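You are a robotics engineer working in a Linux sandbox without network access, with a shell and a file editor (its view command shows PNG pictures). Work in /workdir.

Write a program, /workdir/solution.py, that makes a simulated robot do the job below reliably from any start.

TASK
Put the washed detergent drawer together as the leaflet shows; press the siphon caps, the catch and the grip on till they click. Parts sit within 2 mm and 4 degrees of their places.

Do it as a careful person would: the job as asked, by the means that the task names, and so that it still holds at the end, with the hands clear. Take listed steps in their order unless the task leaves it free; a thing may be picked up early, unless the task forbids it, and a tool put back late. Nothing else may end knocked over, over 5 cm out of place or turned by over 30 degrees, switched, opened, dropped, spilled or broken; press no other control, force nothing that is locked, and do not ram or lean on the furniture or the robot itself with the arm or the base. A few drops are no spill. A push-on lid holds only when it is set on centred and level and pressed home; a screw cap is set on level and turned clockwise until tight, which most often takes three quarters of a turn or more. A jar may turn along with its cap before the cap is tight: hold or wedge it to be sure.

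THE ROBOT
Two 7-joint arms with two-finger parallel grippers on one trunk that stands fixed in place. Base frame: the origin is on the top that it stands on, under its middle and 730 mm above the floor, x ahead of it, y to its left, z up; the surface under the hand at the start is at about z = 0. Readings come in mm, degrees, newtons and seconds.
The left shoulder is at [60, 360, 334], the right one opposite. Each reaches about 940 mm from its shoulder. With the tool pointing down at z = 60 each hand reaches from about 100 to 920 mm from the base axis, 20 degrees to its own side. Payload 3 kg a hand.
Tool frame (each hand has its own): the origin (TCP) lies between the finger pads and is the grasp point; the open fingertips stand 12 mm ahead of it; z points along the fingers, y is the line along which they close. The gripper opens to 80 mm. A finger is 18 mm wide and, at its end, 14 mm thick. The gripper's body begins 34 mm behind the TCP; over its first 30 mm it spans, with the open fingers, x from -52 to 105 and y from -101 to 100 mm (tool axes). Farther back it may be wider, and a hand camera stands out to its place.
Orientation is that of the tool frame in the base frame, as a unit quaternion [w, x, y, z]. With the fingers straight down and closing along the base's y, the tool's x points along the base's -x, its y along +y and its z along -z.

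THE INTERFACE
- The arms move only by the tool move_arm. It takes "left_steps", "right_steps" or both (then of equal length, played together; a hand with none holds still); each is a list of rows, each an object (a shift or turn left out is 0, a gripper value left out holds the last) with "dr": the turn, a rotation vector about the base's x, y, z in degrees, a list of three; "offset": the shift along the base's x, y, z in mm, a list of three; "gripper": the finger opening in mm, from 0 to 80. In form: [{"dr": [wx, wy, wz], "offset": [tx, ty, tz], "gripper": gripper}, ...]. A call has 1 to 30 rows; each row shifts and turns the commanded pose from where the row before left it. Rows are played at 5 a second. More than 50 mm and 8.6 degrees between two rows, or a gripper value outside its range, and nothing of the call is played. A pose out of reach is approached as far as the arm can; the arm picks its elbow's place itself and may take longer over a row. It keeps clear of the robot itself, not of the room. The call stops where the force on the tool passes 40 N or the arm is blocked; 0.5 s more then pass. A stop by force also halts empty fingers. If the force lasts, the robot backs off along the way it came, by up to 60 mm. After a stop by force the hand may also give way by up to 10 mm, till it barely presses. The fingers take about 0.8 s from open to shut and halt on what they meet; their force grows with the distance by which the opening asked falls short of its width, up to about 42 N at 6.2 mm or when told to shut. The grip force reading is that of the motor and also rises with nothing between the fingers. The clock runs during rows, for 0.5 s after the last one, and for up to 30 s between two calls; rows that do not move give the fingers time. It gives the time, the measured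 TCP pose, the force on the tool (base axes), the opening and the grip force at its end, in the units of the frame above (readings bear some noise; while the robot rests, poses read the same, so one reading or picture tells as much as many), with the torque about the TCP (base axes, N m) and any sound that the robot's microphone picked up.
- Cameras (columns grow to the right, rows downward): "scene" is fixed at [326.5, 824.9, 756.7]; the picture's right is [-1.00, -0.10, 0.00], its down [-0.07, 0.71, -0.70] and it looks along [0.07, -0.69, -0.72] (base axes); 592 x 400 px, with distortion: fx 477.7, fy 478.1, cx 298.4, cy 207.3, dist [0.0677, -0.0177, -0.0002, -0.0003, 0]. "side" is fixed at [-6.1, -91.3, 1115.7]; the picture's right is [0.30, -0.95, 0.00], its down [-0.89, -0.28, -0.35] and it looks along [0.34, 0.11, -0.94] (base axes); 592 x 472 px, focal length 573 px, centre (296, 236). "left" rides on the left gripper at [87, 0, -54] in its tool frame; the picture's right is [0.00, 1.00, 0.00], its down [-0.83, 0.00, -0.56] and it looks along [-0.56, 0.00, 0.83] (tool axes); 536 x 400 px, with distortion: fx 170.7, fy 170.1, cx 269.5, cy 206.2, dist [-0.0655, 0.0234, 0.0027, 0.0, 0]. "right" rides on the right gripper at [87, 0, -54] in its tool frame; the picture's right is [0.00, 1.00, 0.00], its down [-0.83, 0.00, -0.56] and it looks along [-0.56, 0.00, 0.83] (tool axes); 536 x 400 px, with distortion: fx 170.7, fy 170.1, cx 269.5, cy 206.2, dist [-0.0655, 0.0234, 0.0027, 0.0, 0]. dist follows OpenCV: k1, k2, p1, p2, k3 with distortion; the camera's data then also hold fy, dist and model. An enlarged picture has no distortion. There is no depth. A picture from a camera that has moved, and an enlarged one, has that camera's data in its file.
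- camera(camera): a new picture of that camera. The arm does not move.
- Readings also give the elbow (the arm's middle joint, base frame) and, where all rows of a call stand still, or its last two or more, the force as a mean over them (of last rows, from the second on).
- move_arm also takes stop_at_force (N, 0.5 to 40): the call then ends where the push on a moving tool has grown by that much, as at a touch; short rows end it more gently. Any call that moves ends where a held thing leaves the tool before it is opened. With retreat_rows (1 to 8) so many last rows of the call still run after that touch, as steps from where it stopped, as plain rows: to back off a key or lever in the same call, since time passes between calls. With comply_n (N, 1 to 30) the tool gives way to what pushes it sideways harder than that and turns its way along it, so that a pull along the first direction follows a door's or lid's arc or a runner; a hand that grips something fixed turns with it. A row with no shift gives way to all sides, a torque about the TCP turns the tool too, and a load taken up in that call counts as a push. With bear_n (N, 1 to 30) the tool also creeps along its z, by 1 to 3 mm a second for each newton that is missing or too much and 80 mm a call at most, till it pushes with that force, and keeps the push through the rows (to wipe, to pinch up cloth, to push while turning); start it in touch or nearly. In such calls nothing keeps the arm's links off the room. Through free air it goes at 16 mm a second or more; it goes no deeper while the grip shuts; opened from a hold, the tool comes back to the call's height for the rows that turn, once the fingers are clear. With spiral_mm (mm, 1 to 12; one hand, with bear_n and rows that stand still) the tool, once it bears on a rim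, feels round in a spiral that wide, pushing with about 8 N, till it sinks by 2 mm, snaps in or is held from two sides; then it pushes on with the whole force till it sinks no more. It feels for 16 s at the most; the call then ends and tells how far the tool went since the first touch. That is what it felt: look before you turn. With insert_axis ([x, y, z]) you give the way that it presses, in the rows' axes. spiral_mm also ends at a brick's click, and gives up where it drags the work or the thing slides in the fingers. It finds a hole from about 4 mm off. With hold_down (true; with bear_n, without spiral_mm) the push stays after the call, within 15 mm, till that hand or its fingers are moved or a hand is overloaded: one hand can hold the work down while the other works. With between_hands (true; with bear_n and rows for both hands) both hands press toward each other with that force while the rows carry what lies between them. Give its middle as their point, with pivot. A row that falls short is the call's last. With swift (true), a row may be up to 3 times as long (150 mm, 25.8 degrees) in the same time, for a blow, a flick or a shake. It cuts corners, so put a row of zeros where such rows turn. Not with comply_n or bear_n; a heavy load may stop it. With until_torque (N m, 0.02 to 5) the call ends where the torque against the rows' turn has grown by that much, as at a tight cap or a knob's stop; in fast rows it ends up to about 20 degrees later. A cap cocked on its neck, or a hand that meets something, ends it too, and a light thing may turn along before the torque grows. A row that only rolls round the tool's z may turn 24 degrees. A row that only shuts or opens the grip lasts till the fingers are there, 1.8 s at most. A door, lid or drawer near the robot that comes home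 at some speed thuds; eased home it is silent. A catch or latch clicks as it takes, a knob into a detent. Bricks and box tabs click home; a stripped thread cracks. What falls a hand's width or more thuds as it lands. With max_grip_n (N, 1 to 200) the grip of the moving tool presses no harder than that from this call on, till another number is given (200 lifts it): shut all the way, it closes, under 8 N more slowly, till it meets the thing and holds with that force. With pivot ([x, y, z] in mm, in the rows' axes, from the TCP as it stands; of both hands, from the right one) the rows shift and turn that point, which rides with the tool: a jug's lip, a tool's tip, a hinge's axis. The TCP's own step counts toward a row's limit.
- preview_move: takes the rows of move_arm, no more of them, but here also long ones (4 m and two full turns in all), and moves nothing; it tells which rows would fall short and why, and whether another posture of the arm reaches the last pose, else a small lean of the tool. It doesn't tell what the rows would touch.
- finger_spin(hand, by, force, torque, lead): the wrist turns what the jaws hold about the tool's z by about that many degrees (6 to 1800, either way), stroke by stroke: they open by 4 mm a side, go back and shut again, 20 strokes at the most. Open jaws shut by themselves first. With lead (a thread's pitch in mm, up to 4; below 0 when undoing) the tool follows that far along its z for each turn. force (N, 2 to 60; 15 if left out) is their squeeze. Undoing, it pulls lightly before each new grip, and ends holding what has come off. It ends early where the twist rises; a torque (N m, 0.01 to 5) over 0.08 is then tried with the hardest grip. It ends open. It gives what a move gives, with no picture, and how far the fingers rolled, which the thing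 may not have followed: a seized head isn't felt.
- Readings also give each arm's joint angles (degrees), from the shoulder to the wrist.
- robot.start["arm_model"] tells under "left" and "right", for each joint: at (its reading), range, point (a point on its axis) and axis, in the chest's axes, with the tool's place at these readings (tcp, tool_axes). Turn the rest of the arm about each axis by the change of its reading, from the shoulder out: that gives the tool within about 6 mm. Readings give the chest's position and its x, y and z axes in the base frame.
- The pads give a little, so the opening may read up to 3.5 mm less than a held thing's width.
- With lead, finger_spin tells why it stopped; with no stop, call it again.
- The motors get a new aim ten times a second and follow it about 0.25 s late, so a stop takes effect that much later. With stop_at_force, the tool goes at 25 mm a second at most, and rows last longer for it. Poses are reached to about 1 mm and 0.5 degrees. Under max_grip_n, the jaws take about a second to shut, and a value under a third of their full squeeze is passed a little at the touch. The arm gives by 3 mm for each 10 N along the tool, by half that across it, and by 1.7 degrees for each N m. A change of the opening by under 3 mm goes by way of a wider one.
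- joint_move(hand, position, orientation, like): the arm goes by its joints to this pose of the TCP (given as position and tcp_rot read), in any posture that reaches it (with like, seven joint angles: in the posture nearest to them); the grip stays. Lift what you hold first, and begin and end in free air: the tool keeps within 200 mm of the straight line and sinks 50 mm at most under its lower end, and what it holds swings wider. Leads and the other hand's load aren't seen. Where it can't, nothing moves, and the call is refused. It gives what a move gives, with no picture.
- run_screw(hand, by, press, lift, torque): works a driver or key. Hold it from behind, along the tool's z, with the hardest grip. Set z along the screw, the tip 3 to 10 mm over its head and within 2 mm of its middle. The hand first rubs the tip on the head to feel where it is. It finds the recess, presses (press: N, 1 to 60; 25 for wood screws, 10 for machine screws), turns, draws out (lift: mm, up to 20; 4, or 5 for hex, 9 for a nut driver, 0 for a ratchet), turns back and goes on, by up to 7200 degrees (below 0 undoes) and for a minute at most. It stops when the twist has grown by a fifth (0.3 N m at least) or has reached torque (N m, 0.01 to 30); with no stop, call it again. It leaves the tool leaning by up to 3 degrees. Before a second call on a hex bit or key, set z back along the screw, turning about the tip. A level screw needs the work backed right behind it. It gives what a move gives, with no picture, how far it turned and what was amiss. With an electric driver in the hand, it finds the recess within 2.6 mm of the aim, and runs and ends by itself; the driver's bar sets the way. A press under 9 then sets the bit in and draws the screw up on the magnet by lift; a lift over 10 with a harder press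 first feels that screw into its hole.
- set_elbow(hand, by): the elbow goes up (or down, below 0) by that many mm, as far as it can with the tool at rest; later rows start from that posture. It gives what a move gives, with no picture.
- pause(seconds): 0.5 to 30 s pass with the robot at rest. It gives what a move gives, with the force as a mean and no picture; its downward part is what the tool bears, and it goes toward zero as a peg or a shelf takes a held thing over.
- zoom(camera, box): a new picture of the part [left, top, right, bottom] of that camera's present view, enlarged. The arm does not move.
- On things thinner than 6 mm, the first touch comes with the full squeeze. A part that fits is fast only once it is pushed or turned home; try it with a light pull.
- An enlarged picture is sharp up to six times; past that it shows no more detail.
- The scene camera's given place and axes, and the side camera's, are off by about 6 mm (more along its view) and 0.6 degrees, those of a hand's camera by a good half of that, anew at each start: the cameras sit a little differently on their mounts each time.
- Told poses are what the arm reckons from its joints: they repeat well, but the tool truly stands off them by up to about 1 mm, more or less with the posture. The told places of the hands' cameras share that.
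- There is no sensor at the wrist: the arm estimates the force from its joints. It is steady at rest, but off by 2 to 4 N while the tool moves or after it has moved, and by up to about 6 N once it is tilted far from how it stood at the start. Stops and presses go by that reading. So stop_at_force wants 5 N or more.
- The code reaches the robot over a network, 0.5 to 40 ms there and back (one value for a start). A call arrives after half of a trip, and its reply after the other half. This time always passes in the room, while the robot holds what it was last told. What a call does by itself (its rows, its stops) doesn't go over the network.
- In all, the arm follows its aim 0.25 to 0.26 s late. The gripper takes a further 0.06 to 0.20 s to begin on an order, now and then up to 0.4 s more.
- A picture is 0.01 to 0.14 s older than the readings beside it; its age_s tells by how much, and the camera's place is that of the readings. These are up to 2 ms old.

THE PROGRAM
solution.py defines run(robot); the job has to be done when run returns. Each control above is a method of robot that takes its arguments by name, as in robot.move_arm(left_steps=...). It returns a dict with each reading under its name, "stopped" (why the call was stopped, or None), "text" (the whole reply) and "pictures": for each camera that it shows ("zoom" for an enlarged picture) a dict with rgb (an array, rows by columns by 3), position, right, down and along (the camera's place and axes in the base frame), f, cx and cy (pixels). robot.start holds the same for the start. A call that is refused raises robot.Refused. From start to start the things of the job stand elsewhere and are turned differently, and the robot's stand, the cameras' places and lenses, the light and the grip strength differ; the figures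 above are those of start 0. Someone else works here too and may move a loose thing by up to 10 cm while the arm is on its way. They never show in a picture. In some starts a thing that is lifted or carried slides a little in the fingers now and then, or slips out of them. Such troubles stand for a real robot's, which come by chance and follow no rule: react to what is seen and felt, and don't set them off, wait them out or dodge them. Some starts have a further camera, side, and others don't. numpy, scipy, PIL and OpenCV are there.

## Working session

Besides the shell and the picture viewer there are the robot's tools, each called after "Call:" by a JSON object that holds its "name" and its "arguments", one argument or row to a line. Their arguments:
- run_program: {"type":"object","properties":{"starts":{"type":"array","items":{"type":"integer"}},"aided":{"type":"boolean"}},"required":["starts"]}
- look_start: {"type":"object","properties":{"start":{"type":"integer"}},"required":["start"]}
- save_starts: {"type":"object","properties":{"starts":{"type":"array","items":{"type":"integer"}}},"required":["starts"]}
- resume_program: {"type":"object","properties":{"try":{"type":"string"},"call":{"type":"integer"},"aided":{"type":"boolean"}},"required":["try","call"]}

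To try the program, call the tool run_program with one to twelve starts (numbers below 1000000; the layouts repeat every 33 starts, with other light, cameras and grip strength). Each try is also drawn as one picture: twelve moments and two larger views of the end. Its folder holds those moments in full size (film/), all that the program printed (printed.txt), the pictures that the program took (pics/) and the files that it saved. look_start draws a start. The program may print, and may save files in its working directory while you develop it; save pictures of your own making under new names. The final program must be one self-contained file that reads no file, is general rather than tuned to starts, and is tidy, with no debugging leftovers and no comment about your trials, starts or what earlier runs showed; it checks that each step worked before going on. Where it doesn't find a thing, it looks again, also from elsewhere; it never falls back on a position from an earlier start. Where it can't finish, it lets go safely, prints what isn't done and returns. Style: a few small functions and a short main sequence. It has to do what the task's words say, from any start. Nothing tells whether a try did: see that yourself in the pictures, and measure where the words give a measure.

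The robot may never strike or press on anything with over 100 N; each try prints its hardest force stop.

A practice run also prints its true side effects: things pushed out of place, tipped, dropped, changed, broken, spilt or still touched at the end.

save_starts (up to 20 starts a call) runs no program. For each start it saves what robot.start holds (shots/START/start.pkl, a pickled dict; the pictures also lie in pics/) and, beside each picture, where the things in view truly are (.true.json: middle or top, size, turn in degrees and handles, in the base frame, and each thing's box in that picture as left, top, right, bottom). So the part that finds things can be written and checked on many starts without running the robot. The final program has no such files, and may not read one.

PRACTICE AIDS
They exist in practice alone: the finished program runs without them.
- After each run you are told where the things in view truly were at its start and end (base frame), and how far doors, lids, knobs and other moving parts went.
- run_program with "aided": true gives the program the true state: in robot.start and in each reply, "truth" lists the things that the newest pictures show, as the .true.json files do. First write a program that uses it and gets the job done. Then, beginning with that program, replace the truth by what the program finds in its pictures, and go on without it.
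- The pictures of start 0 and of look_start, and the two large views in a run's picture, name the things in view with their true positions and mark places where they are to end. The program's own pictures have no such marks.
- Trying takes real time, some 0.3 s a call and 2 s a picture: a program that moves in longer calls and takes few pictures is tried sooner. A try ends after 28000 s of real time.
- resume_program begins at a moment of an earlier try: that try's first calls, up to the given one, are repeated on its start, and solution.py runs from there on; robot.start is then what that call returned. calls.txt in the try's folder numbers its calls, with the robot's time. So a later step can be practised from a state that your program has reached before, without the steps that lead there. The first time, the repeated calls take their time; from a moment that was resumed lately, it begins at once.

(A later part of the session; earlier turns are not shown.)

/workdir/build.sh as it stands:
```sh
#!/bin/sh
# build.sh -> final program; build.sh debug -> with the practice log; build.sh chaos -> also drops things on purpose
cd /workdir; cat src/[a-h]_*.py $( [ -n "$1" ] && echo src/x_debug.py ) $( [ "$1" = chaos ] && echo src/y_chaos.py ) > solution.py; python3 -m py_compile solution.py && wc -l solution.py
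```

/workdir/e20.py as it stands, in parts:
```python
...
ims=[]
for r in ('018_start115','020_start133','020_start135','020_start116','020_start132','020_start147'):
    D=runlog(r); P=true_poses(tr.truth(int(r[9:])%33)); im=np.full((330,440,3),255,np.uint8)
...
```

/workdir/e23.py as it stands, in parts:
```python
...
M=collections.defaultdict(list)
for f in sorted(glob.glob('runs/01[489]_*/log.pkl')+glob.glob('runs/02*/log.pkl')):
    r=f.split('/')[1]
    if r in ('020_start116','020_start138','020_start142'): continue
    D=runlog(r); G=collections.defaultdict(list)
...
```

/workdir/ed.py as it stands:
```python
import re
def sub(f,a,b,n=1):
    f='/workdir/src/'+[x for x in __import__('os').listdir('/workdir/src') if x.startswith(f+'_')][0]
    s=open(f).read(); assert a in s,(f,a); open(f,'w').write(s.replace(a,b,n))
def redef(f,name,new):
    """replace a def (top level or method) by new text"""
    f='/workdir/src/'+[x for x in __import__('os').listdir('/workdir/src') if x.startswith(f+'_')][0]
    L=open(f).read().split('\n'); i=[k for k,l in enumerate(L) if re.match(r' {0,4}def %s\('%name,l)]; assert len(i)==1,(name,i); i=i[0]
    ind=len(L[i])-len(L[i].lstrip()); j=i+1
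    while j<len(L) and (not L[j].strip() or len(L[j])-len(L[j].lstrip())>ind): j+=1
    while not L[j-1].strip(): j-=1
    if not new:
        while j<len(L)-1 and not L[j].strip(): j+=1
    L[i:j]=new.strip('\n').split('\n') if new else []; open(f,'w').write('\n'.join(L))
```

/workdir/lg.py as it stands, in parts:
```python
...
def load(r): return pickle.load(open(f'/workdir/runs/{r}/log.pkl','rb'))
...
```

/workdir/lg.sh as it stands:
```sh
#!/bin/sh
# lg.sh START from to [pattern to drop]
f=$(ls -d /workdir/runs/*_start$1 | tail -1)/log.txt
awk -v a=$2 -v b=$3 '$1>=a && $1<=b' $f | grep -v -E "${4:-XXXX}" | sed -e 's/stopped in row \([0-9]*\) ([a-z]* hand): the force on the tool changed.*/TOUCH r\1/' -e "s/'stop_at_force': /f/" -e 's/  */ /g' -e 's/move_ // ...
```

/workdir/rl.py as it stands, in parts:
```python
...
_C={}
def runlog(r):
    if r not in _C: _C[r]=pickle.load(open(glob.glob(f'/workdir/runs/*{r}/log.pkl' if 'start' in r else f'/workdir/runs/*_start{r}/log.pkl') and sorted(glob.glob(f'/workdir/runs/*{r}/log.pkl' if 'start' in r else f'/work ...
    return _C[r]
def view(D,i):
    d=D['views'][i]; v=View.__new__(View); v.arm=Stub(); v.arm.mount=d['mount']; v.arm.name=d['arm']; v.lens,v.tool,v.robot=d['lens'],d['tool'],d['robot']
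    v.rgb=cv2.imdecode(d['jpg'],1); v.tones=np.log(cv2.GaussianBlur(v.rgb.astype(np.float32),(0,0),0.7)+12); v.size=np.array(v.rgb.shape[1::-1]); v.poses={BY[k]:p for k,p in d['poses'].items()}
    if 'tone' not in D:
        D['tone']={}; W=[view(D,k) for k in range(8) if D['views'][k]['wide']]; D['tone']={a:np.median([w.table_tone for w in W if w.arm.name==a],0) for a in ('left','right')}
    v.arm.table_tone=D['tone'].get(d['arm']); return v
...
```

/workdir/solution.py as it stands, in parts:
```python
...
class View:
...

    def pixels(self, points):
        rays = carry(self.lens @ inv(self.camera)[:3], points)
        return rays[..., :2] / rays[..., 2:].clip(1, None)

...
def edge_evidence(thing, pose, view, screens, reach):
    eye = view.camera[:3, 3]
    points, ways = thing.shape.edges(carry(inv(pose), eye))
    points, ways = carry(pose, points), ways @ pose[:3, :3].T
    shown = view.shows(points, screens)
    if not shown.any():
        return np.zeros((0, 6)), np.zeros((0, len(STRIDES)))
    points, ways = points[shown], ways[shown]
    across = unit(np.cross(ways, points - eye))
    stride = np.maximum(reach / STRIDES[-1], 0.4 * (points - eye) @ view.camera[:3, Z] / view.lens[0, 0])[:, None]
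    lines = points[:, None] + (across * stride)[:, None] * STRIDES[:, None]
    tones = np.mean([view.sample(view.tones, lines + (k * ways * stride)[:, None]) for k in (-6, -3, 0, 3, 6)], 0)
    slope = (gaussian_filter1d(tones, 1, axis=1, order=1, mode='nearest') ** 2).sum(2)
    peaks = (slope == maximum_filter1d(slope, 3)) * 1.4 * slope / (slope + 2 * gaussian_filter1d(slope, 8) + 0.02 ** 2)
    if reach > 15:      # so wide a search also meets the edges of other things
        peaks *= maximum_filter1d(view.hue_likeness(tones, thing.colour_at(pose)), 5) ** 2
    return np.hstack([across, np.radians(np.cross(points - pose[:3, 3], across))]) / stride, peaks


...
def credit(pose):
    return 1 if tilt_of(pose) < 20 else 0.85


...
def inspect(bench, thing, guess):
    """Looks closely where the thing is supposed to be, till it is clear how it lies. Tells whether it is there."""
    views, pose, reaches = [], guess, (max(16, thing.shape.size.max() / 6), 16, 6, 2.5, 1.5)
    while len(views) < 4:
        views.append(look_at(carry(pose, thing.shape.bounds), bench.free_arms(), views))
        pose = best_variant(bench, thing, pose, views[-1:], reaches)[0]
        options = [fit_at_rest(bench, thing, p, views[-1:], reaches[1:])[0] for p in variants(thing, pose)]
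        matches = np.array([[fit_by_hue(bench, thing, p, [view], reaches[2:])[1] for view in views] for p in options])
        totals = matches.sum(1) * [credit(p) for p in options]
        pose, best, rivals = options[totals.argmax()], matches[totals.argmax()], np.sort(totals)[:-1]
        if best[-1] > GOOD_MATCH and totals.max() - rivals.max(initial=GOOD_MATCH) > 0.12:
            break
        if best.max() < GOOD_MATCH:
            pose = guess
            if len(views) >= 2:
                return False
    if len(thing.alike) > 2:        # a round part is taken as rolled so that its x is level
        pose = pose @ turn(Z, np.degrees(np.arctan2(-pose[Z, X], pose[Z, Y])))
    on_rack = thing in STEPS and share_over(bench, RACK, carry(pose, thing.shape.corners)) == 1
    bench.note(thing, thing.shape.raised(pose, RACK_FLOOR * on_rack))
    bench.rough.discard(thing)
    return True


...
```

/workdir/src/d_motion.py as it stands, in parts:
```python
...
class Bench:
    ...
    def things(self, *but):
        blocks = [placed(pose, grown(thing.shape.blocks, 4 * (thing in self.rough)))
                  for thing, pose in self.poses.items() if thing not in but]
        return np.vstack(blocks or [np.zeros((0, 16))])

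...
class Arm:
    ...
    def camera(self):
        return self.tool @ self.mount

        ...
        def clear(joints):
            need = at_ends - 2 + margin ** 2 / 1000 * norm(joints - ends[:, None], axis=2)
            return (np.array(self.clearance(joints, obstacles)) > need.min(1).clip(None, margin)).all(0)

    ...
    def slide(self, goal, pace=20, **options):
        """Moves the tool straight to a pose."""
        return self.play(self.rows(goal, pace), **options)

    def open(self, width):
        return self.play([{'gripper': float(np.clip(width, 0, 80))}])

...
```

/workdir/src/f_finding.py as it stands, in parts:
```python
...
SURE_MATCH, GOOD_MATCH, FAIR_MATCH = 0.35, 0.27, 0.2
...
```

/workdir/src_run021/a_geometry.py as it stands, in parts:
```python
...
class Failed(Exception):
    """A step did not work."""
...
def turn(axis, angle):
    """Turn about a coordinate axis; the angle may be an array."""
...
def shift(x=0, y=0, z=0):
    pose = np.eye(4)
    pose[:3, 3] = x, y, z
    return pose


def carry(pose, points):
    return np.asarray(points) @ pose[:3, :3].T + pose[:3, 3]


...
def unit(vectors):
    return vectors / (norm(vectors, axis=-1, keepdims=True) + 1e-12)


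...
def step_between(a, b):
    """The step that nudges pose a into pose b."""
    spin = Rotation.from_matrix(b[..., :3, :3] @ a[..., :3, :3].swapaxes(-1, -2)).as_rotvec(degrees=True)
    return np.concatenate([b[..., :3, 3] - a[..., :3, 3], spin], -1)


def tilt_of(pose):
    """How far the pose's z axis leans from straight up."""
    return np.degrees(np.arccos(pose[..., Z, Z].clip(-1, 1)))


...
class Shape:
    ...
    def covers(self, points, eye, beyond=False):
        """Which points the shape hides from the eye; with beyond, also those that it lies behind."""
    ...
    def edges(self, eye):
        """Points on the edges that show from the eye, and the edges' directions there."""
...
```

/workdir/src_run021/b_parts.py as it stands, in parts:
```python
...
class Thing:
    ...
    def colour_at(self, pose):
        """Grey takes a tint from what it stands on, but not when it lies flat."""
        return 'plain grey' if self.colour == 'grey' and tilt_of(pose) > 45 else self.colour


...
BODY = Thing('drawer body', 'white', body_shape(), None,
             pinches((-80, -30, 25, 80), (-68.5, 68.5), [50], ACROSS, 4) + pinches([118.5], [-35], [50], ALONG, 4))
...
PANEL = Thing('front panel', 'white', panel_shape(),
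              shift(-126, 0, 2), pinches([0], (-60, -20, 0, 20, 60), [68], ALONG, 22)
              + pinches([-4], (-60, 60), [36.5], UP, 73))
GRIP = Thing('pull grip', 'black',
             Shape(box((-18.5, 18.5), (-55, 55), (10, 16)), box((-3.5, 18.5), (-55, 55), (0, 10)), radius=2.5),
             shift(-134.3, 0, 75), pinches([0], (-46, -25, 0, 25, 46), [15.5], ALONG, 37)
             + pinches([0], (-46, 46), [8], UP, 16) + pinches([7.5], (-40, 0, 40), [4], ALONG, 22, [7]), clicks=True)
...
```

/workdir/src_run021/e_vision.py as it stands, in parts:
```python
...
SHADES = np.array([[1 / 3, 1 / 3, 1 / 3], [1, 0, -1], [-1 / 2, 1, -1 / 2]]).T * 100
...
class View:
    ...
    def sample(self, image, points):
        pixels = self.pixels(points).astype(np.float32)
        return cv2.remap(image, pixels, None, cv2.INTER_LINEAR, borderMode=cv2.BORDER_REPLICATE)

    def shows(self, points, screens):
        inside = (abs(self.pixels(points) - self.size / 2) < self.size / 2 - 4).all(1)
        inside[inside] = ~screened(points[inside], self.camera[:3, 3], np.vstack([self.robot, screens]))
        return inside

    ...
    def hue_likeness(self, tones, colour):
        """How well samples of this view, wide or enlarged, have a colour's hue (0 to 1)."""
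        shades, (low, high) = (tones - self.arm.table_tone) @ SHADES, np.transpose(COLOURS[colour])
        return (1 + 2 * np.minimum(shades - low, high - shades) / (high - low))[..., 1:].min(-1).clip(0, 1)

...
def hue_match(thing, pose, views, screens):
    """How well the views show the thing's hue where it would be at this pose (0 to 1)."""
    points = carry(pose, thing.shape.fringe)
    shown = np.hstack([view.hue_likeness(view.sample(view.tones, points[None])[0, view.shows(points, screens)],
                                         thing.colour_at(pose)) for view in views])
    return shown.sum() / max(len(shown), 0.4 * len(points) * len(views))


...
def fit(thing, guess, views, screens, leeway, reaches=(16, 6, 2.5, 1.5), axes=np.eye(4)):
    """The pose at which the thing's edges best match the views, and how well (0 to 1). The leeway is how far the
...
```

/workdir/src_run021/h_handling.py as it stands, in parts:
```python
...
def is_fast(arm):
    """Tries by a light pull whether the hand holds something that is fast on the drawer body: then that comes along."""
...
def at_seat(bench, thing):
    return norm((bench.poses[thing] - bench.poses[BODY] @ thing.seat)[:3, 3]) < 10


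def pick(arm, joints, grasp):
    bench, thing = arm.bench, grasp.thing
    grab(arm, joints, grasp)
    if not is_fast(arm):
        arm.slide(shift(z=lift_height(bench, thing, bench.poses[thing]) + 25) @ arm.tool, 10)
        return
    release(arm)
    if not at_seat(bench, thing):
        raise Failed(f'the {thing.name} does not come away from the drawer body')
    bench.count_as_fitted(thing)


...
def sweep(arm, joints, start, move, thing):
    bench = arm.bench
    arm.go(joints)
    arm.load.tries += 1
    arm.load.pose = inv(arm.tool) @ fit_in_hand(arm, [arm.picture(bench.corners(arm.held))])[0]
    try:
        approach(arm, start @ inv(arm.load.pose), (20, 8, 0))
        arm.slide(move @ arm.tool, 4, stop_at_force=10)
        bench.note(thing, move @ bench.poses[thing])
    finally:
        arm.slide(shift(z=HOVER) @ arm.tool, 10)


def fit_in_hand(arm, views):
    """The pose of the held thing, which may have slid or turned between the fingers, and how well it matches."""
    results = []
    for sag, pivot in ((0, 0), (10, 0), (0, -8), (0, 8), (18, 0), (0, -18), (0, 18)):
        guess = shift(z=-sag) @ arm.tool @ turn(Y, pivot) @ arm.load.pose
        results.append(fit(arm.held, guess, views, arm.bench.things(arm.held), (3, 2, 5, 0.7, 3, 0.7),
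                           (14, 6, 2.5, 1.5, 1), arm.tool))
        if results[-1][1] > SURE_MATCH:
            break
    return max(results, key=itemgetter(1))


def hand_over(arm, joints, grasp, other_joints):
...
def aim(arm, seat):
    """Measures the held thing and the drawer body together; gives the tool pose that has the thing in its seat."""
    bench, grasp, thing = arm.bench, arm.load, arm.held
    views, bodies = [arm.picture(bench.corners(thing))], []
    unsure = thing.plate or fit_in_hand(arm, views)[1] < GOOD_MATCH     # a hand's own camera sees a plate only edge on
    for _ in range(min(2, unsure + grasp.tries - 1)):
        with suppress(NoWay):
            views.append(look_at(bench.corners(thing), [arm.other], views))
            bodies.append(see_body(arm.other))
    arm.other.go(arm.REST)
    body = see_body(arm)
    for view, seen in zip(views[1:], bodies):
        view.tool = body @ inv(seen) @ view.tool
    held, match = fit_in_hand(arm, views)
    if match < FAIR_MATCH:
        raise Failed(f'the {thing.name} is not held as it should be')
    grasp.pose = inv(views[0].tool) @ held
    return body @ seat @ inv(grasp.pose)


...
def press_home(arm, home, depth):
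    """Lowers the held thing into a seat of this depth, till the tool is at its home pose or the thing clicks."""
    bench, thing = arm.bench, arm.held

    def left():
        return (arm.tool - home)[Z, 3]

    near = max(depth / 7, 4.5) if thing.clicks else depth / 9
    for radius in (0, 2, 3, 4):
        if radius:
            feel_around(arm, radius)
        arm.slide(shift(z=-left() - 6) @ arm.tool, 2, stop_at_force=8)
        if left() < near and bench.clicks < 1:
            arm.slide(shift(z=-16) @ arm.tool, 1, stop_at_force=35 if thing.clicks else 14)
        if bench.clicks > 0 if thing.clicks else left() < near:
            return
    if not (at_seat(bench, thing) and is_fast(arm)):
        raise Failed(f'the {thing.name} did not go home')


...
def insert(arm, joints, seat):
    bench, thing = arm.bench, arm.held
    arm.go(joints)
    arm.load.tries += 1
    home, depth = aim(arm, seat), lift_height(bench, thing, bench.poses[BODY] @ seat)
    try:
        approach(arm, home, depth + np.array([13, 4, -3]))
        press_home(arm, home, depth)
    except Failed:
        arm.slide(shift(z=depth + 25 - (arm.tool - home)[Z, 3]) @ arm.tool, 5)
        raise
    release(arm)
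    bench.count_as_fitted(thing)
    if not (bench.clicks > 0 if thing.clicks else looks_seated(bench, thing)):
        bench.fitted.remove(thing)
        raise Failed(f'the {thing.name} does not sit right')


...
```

View /workdir/pics/m.png

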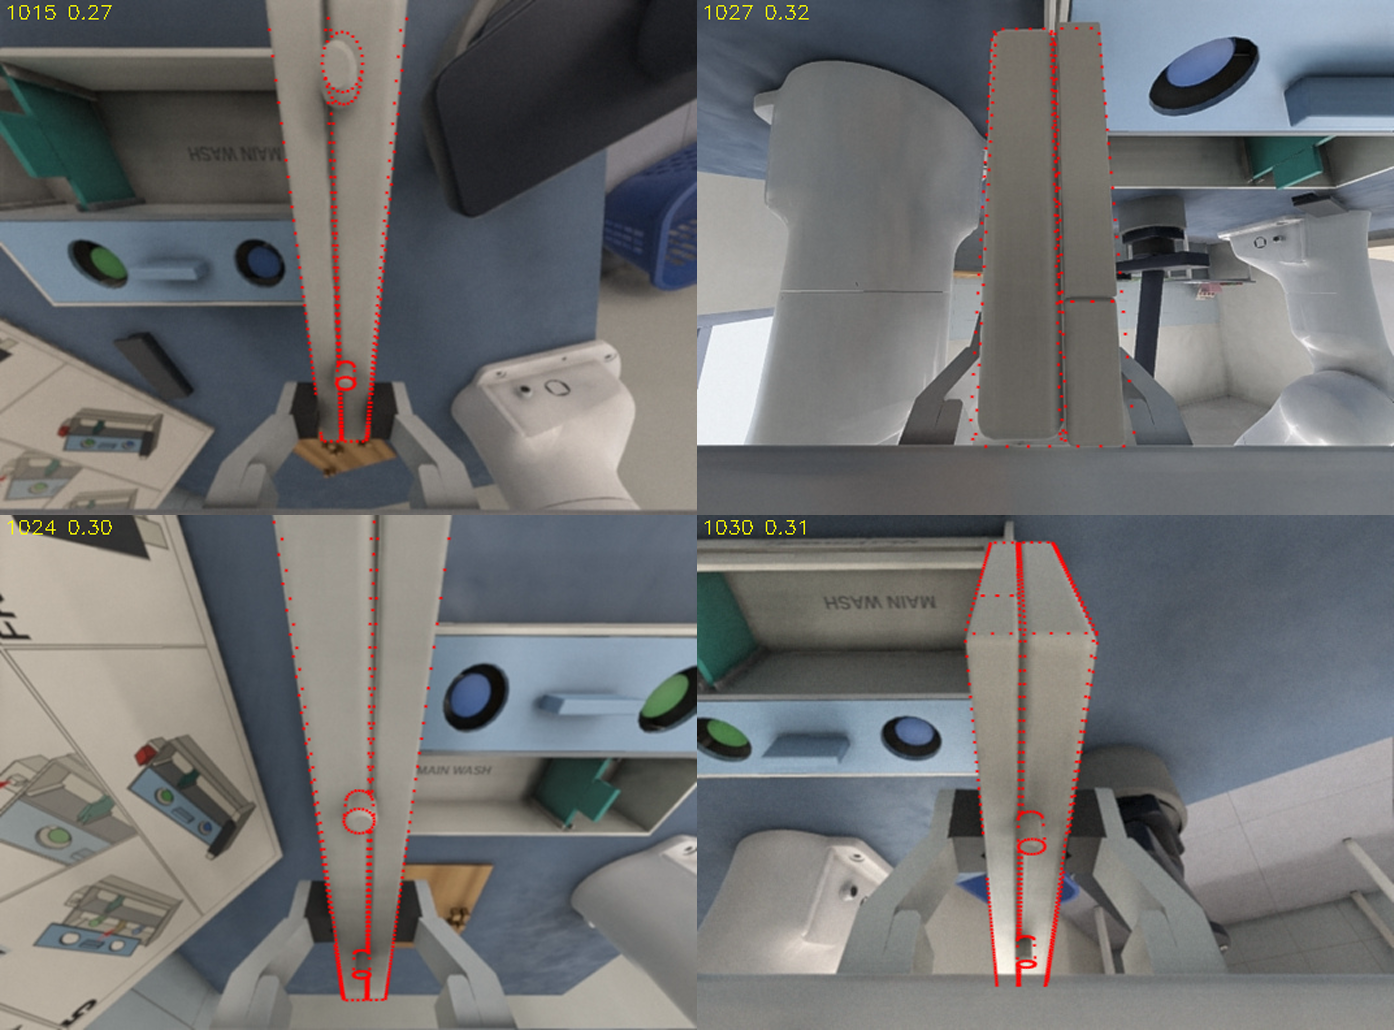

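```bash
cd /workdir && cat > edit9.py <<'EOF'
from ed import *
sub('h','''    unsure = thing.plate or fit_in_hand(arm, views)[1] < GOOD_MATCH     # a hand's own camera sees a plate only edge on
''','''    edge_on = thing.plate or thing is PANEL         # as the holding hand's own camera sees it
    unsure = edge_on or fit_in_hand(arm, views)[1] < GOOD_MATCH
''')
redef('h','fit_in_hand','''
def fit_in_hand(arm, views):
    """The pose of the held thing, which may have slid or turned between the fingers, and how well it matches."""
    results, expected = [], arm.tool @ arm.load.pose
    for sag, pivot in ((0, 0), (10, 0), (0, -8), (0, 8), (18, 0), (0, -18), (0, 18)):
        guess = shift(z=-sag) @ arm.tool @ turn(Y, pivot) @ arm.load.pose
        results.append(fit(arm.held, guess, views, arm.bench.things(arm.held), (3, 2, 5, 0.7, 3, 0.7),
                           (14, 6, 2.5, 1.5, 1), arm.tool))
        if results[-1][1] > SURE_MATCH:
            break
    return max(results, key=lambda result: result[1] - 0.004 * norm(step_between(expected, result[0])))
''')
sub('h',"    if not (at_seat(bench, thing) and is_fast(arm)):\n        raise Failed(f'the {thing.name} did not go home')","    raise Failed(f'the {thing.name} did not go home')")
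sub('h','''        arm.slide(shift(z=depth + 25 - (arm.tool - home)[Z, 3]) @ arm.tool, 5)
        raise
''','''        if not any(is_fast(arm) for _ in range(7)):     # a part that sticks is let go, so that it can right itself
            arm.slide(shift(z=depth + 25 - (arm.tool - home)[Z, 3]) @ arm.tool, 5)
            raise
''')
redef('h','at_seat','')
sub('h',"    if not at_seat(bench, thing):\n","    if norm((bench.poses[thing] - bench.poses[BODY] @ thing.seat)[:3, 3]) > 10:\n")
EOF
python3 edit9.py; ./build.sh debug; ./lg.sh 1031 310 336 'joint|next_move|approach|press_home|feel' 170 | grep -E 'fit' | tail -18 | head -9;  python3 rl.py 1031 3 0.8 v66 v67 v68 v69 v70 v71
```

```text
1854 solution.py
 332 649 fit 247 view 69 pull grip match 0.25 moved [-11.9 6.2 0.5 0.1 0. -0.4] [ 150.1 -200. 16.5] yaw -171.6 tilt 0.1
 332 649 fit 248 view 66 pull grip match 0.42 moved [-3.8 3.1 0.3 0.1 0.2 -0.3] [ 158.9 -204.1 0.3] yaw -171.5 tilt 0.2
 332 649 fit 249 view 67 pull grip match 0.31 moved [-1.6 1.2 0.5 -0.2 0.5 0. ] [ 161.1 -206. 0.5] yaw -171.2 tilt 0.5
 332 649 fit 250 view 68 pull grip match 0.42 moved [-3.3 3.2 0.3 0.1 0.3 -0.4] [ 159.4 -204. 0.3] yaw -171.6 tilt 0.3
 332 649 fit 251 view 69 pull grip match 0.33 moved [-1.3 1.3 0.4 -0.2 0.5 -0.1] [ 161.3 -205.8 0.4] yaw -171.3 tilt 0.5
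 332 649 fit 252 view 66 pull grip match 0.45 moved [-2.3 1.1 -0.1 0. -0.1 -0.4] [ 158.5 -204.3 -0.1] yaw 8.5 tilt 0.1
 332 649 fit 253 view 67 pull grip match 0.33 moved [-0.3 -0.4 0.1 -0.1 0.5 -0.3] [ 160.5 -205.8 0.1] yaw 8.6 tilt 0.5
 332 649 fit 254 view 68 pull grip match 0.42 moved [-1.7 1.4 0.2 0.1 0.1 -0.6] [ 159.1 -204. 0.2] yaw 8.2 tilt 0.2
 332 649 fit 255 view 69 pull grip match 0.32 moved [-0. -0.1 0.1 -0.2 0.5 -0.1] [ 160.8 -205.6 0.1] yaw 8.8 tilt 0.5
```

View /workdir/pics/m.png

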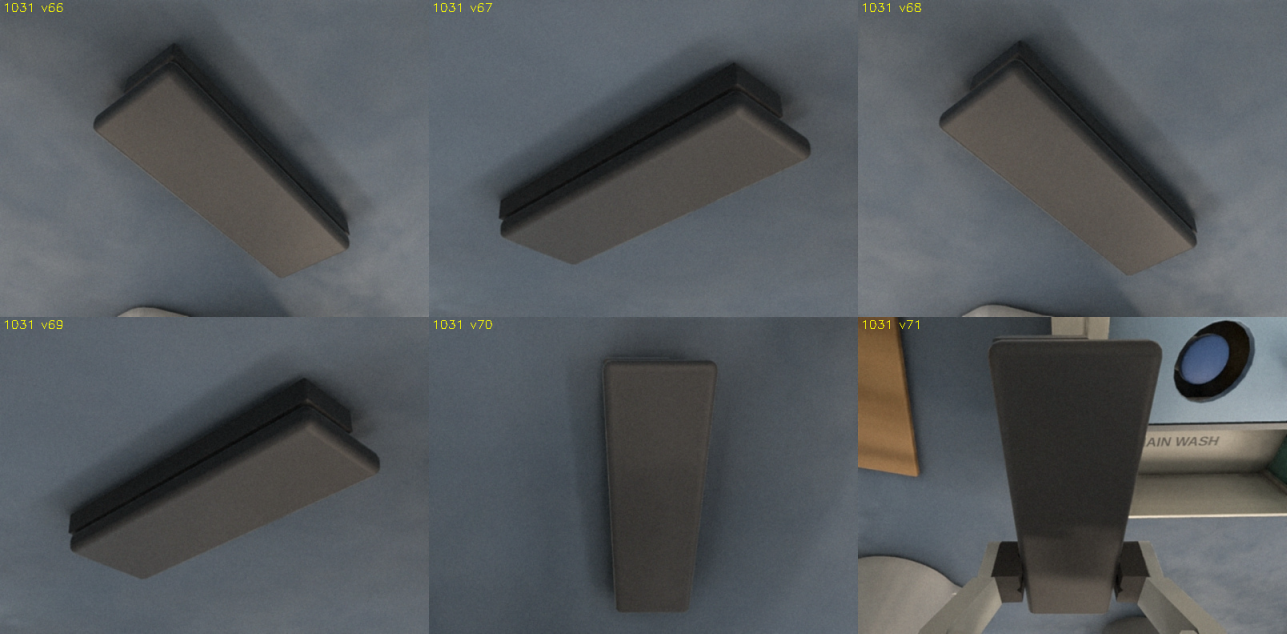

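```bash
cd /workdir && cat > e25.py <<'EOF'
from rl import *
import rl,collections
from scipy.spatial import cKDTree
M=collections.defaultdict(list)
for f in sorted(glob.glob('runs/01[489]_*/log.pkl')+glob.glob('runs/02*/log.pkl')):
    r=f.split('/')[1]
    if r in ('020_start116','020_start138','020_start142','020_start147'): continue
    D=runlog(r); G=collections.defaultdict(list)
    for x in D['fits']:
        if len(x['a'])>1 and tuple(x['a'][1])==(6,2.5,1.5) and x['a'][0][3]==0.4: G[x['view']].append(x)
    for v,F in G.items():
        th=BY[F[0]['thing']]; V=D['views'][v]; nxt=[m for m in D['marks'] if m['n']>=V['n']]
        if not nxt or not nxt[0]['label'].startswith('pick'): continue
        P=nxt[0]['poses'][th.name]
        if r=='021_start1031' and th is GRIP and v<70: P=P@turn(Z,180)
        eye=(V['tool']@V['mount'])[:3,3]; T=cKDTree(carry(P,th.shape.corners))
        rows=[(T.query(carry(x['pose'],th.shape.corners))[0].max()<(4 if th.shape.size.max()<50 else 6),x['match'],len(th.shape.edges(carry(inv(x['pose']),eye))[0])) for x in F]
        A=np.array(rows); ok=A[:,0]>0
        if ok.all() or not ok.any(): continue
        M[th.name].append([(lambda s:s[ok].max()-s[~ok].max())(A[:,1]*(A[:,2]/A[:,2].mean())**al) for al in (0,0.3,0.5,0.7)])
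    rl._C.clear()
for k,v in M.items(): print(k,len(v)); print(np.percentile(v,[0,3,10,25,50],axis=0).T.round(2))
EOF
python3 e25.py
```

```text
blue siphon cap 59
[[0.12 0.14 0.2  0.21 0.25]
 [0.1  0.13 0.18 0.2  0.23]
 [0.09 0.12 0.17 0.19 0.22]
 [0.08 0.11 0.16 0.18 0.21]]
green siphon cap 75
[[0.13 0.16 0.18 0.21 0.26]
 [0.12 0.14 0.16 0.19 0.25]
 [0.11 0.13 0.15 0.18 0.24]
 [0.1  0.12 0.14 0.17 0.23]]
filling cover 48
[[0.28 0.33 0.4  0.44 0.48]
 [0.27 0.34 0.41 0.45 0.5 ]
 [0.26 0.34 0.42 0.47 0.52]
 [0.25 0.34 0.43 0.48 0.53]]
release catch 86
[[0.02 0.04 0.09 0.13 0.15]
 [0.03 0.06 0.09 0.12 0.15]
 [0.04 0.06 0.09 0.13 0.15]
 [0.04 0.06 0.09 0.13 0.15]]
front panel 106
[[-0.07 -0.04  0.    0.04  0.1 ]
 [-0.03 -0.01  0.01  0.06  0.11]
 [-0.03 -0.01  0.02  0.07  0.12]
 [-0.05 -0.03  0.03  0.08  0.12]]
pull grip 151
[[-0.06 -0.01  0.01  0.04  0.06]
 [-0.01 -0.    0.01  0.02  0.05]
 [-0.04 -0.03 -0.02  0.    0.04]
 [-0.06 -0.05 -0.04 -0.02  0.01]]
long divider 85
[[-0.21 -0.13  0.02  0.11  0.18]
 [-0.21 -0.12  0.01  0.11  0.18]
 [-0.2  -0.11  0.01  0.1   0.18]
 [-0.2  -0.11  0.    0.1   0.18]]
liquid gate 10
[[0.19 0.19 0.2  0.21 0.23]
 [0.18 0.19 0.2  0.21 0.23]
 [0.18 0.19 0.2  0.21 0.23]
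 [0.18 0.19 0.2  0.21 0.23]]
short divider 9
[[0.08 0.09 0.1  0.11 0.14]
 [0.08 0.09 0.1  0.11 0.14]
 [0.08 0.09 0.1  0.11 0.14]
 [0.08 0.09 0.1  0.11 0.14]]
```

```bash
cd /workdir && cat > e26.py <<'EOF'
from rl import *
import rl,collections
from scipy.spatial import cKDTree
M=collections.defaultdict(list)
def spill(th,pose,v,screens,d):
    m=th.shape.marks; pts=m[:,0]+d*unit(m[:,2]+m[:,3]); pts=carry(pose,pts[~th.shape.covers(pts,carry(inv(pose),v.camera[:3,3]),True)])
    s=v.hue_likeness(v.sample(v.tones,pts[None])[0,v.shows(pts,screens)],th.colour_at(pose)); return s.mean() if len(s) else 0
for f in sorted(glob.glob('runs/01[89]_*/log.pkl')+glob.glob('runs/02*/log.pkl')):
    r=f.split('/')[1]
    if r in ('020_start116','020_start138','020_start142','020_start147'): continue
    D=runlog(r); G=collections.defaultdict(list)
    for x in D['fits']:
        if len(x['a'])>1 and tuple(x['a'][1])==(6,2.5,1.5) and x['a'][0][3]==0.4: G[x['view']].append(x)
    for v,F in G.items():
        th=BY[F[0]['thing']]; V=D['views'][v]; nxt=[m for m in D['marks'] if m['n']>=V['n']]
        if not nxt or not nxt[0]['label'].startswith('pick'): continue
        P=nxt[0]['poses'][th.name]
        if r=='021_start1031' and th is GRIP and v<70: P=P@turn(Z,180)
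        W=view(D,v); eye=W.camera[:3,3]; T=cKDTree(carry(P,th.shape.corners))
        rows=[(T.query(carry(x['pose'],th.shape.corners))[0].max()<(4 if th.shape.size.max()<50 else 6),x['match'],len(th.shape.edges(carry(inv(x['pose']),eye))[0]),hue_match(th,x['pose'],[W],x['screens']),spill(th,x['pose'],W,x['screens'],2),spill(th,x['pose'],W,x['screens'],3.5)) for x in F]
        A=np.array(rows); ok=A[:,0]>0
        if ok.all() or not ok.any(): continue
        M[th.name].append(A)
    rl._C.clear()
pickle.dump(dict(M),open('margins.pkl','wb'))
EOF
cat > e27.py <<'EOF'
import pickle,numpy as np
np.set_printoptions(suppress=True,precision=2,linewidth=170)
M=pickle.load(open('margins.pkl','rb'))
F={'now':lambda A:A[:,1]*A[:,3],'n.3':lambda A:A[:,1]*A[:,3]*(A[:,2]/A[:,2].mean())**.3,'s2':lambda A:A[:,1]*A[:,3]-.4*A[:,4],'s3.5':lambda A:A[:,1]*A[:,3]-.4*A[:,5]}
for k,v in M.items():
    if k[:4] in ('gree','fill','liqu','shor'): continue
    print(k,len(v))
    for n,f in F.items(): print('   ',n,np.percentile([f(A)[A[:,0]>0].max()-f(A)[A[:,0]==0].max() for A in v],[0,3,10,25,50]))
EOF
python3 e26.py; python3 e27.py
```

```text
long divider 71
    now [-0.2  -0.16 -0.    0.08  0.19]
    n.3 [-0.2  -0.16 -0.    0.08  0.18]
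    s2 [-0.28 -0.23  0.    0.1   0.19]
    s3.5 [-0.25 -0.21  0.    0.09  0.18]
blue siphon cap 49
    now [0.12 0.14 0.2  0.22 0.26]
    n.3 [0.11 0.12 0.18 0.2  0.24]
    s2 [0.16 0.18 0.25 0.26 0.3 ]
    s3.5 [0.14 0.15 0.22 0.23 0.28]
release catch 70
    now [0.04 0.08 0.11 0.15 0.17]
    n.3 [0.05 0.09 0.11 0.15 0.17]
    s2 [0.1  0.14 0.16 0.18 0.22]
    s3.5 [0.1  0.13 0.15 0.18 0.22]
front panel 87
    now [-0.07 -0.02  0.    0.06  0.11]
    n.3 [-0.06 -0.03  0.04  0.08  0.12]
    s2 [-0.09 -0.07  0.01  0.08  0.15]
    s3.5 [-0.1  -0.07  0.01  0.07  0.16]
pull grip 112
    now [-0.09 -0.05 -0.03  0.01  0.08]
    n.3 [-0.05 -0.01  0.01  0.04  0.07]
    s2 [-0.13 -0.04 -0.01  0.04  0.1 ]
    s3.5 [-0.12 -0.06 -0.02  0.03  0.1 ]
```

```bash
cd /workdir && cat > e28.py <<'EOF'
from rl import *
import rl,collections
from scipy.spatial import cKDTree
S=collections.defaultdict(list); th=GRIP
for f in sorted(glob.glob('runs/01[89]_*/log.pkl')+glob.glob('runs/02*/log.pkl')):
    r=f.split('/')[1]
    if r in ('020_start116','020_start138','020_start142','020_start147'): continue
    D=runlog(r); G=collections.defaultdict(list)
    for x in D['fits']:
        if x['thing']==th.name and len(x['a'])>1 and tuple(x['a'][1])==(6,2.5,1.5) and x['a'][0][3]==0.4: G[x['view']].append(x)
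    for v,F in G.items():
        V=D['views'][v]; nxt=[m for m in D['marks'] if m['n']>=V['n']]
        if not nxt or not nxt[0]['label'].startswith('pick'): continue
        P=nxt[0]['poses'][th.name]
        if r=='021_start1031' and th is GRIP and v<70: P=P@turn(Z,180)
        if tilt_of(P)>5: continue
        W=view(D,v); eye=W.camera[:3,3]; T=cKDTree(carry(P,th.shape.corners))
        ok=[x for x in F if T.query(carry(x['pose'],th.shape.corners))[0].max()<6]
        if not ok: continue
        x=ok[-1]; p=x['pose']; q=p@turn(Z,180)
        def sh(a,b,want):
            pts=carry(a,th.shape.fringe); k=(th.shape.covers(carry(inv(b),pts),carry(inv(b),eye),True)==want)&W.shows(pts,x['screens'])
            return np.median(((W.sample(W.tones,pts[None])[0]-W.arm.table_tone)@SHADES)[k],0) if k.sum()>8 else None
        for n,s in (('top',sh(p,q,True)),('bar',sh(p,q,False)),('shadow',sh(q,p,False))):
            if s is not None: S[n].append(s)
    rl._C.clear()
for n,s in S.items(): print(n,len(s)); print(np.percentile(s,[0,5,25,50,75,95,100],axis=0).T.round())
EOF
python3 e28.py
```

```text
top 112
[[-51. -42. -29. -22. -12.   2.  11.]
 [ 14.  18.  20.  21.  23.  26.  28.]
 [ -1.  -0.   0.   0.   1.   1.   2.]]
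bar 89
[[-109.  -99.  -88.  -76.  -65.  -42.  -30.]
 [   1.    2.    5.    7.    9.   12.   15.]
 [  -1.   -0.    0.    1.    1.    2.    3.]]
shadow 98
[[-107.  -92.  -60.  -48.  -17.   -2.    7.]
 [  -5.   -2.   -0.    1.    4.   10.   13.]
 [  -1.   -1.   -0.    0.    1.    2.    2.]]
```

```bash
cd /workdir && cat > e27.py <<'EOF'
import pickle,numpy as np
np.set_printoptions(suppress=True,precision=2,linewidth=170)
M=pickle.load(open('margins.pkl','rb'))
N=lambda A,a:(A[:,2]/A[:,2].mean())**a
F={'now':lambda A:A[:,1]*A[:,3],'sat':lambda A:A[:,1]*(1.25*A[:,3]).clip(0,1),'sat n.25':lambda A:A[:,1]*(1.25*A[:,3]).clip(0,1)*N(A,.25),'hue n.5':lambda A:A[:,1]*A[:,3]*N(A,.5),'hue n.5 s':lambda A:A[:,1]*A[:,3]*N(A,.5)-.4*A[:,4],'hue n.4':lambda A:A[:,1]*A[:,3]*N(A,.4)}
for k,v in M.items():
    if k[:4] in ('gree','fill','liqu','shor','blue'): continue
    print(k,len(v),'hue of right',np.percentile([A[A[:,0]>0,3].max() for A in v],[0,3,10,50]))
    for n,f in F.items(): print('   %10s'%n,np.percentile([f(A)[A[:,0]>0].max()-f(A)[A[:,0]==0].max() for A in v],[0,3,10,25,50]))
EOF
python3 e27.py
```

```text
long divider 71 hue of right [0.93 0.94 1.   1.  ]
          now [-0.2  -0.16 -0.    0.08  0.19]
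          sat [-0.21 -0.18  0.01  0.08  0.19]
     sat n.25 [-0.21 -0.17  0.    0.07  0.18]
      hue n.5 [-0.19 -0.15 -0.    0.08  0.18]
    hue n.5 s [-0.27 -0.22  0.    0.09  0.19]
      hue n.4 [-0.19 -0.15 -0.    0.08  0.18]
release catch 70 hue of right [0.99 1.   1.   1.  ]
          now [0.04 0.08 0.11 0.15 0.17]
          sat [0.02 0.04 0.08 0.11 0.14]
     sat n.25 [0.03 0.05 0.09 0.12 0.14]
      hue n.5 [0.06 0.09 0.11 0.15 0.17]
    hue n.5 s [0.11 0.15 0.16 0.18 0.23]
      hue n.4 [0.05 0.09 0.11 0.15 0.17]
front panel 87 hue of right [0.84 0.84 0.87 1.  ]
          now [-0.07 -0.02  0.    0.06  0.11]
          sat [-0.07 -0.04  0.    0.04  0.08]
     sat n.25 [-0.03 -0.02  0.01  0.05  0.1 ]
      hue n.5 [-0.07 -0.05  0.05  0.09  0.12]
    hue n.5 s [-0.13 -0.1   0.05  0.1   0.17]
      hue n.4 [-0.06 -0.04  0.04  0.08  0.12]
pull grip 112 hue of right [0.7  0.74 0.8  0.91]
          now [-0.09 -0.05 -0.03  0.01  0.08]
          sat [-0.07 -0.02  0.    0.04  0.06]
     sat n.25 [-0.03  0.01  0.02  0.04  0.06]
      hue n.5 [-0.02  0.01  0.02  0.04  0.06]
    hue n.5 s [-0.06  0.01  0.03  0.05  0.08]
      hue n.4 [-0.04 -0.    0.02  0.05  0.07]
```

```bash
cd /workdir && cat > edit10.py <<'EOF'
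from ed import *
sub('f','''        totals = matches.sum(1) * [credit(p) for p in options]
''','''        edges = np.array([[len(thing.shape.edges(view.eye_in(p))[0]) for view in views] for p in options])
        totals = (matches * np.sqrt(edges / edges.mean(0))).sum(1) * [credit(p) for p in options]
''')
sub('e','''    def pixels(self, points):''','''    def eye_in(self, pose):
        return (inv(pose) @ self.camera)[:3, 3]

    def pixels(self, points):''')
sub('e',"thing.shape.edges(carry(inv(pose), eye))","thing.shape.edges(view.eye_in(pose))")
redef('a','covers','''
    def covers(self, points, eye):
        """Which points the shape hides from the eye."""
        out = np.zeros(len(points), bool)
        for planes in self.planes:
            slope = (points - eye) @ planes[:, :3].T + 1e-9
            t = -(planes[:, :3] @ eye + planes[:, 3] + 0.02) / slope
            out |= np.where(slope < 0, t, 0).max(1) < np.where(slope > 0, t, 1).min(1).clip(None, 1)
        return out
''')
EOF
grep -n "covers(" src/[a-h]_*.py; python3 edit10.py; ./build.sh debug; sed -i 's/^    if th is BLUE_CAP: spin=.*//' /dev/null; python3 -m pyflakes solution.py 2>&1 | head; cp -r src src_run022
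```

```text
src/a_geometry.py:250:    def covers(self, points, eye, beyond=False):
src/a_geometry.py:264:        shown[shown] = ~self.covers(points[shown], eye)
1858 solution.py
python3.13: No module named pyflakes
sed: couldn't edit /dev/null: not a regular file
```

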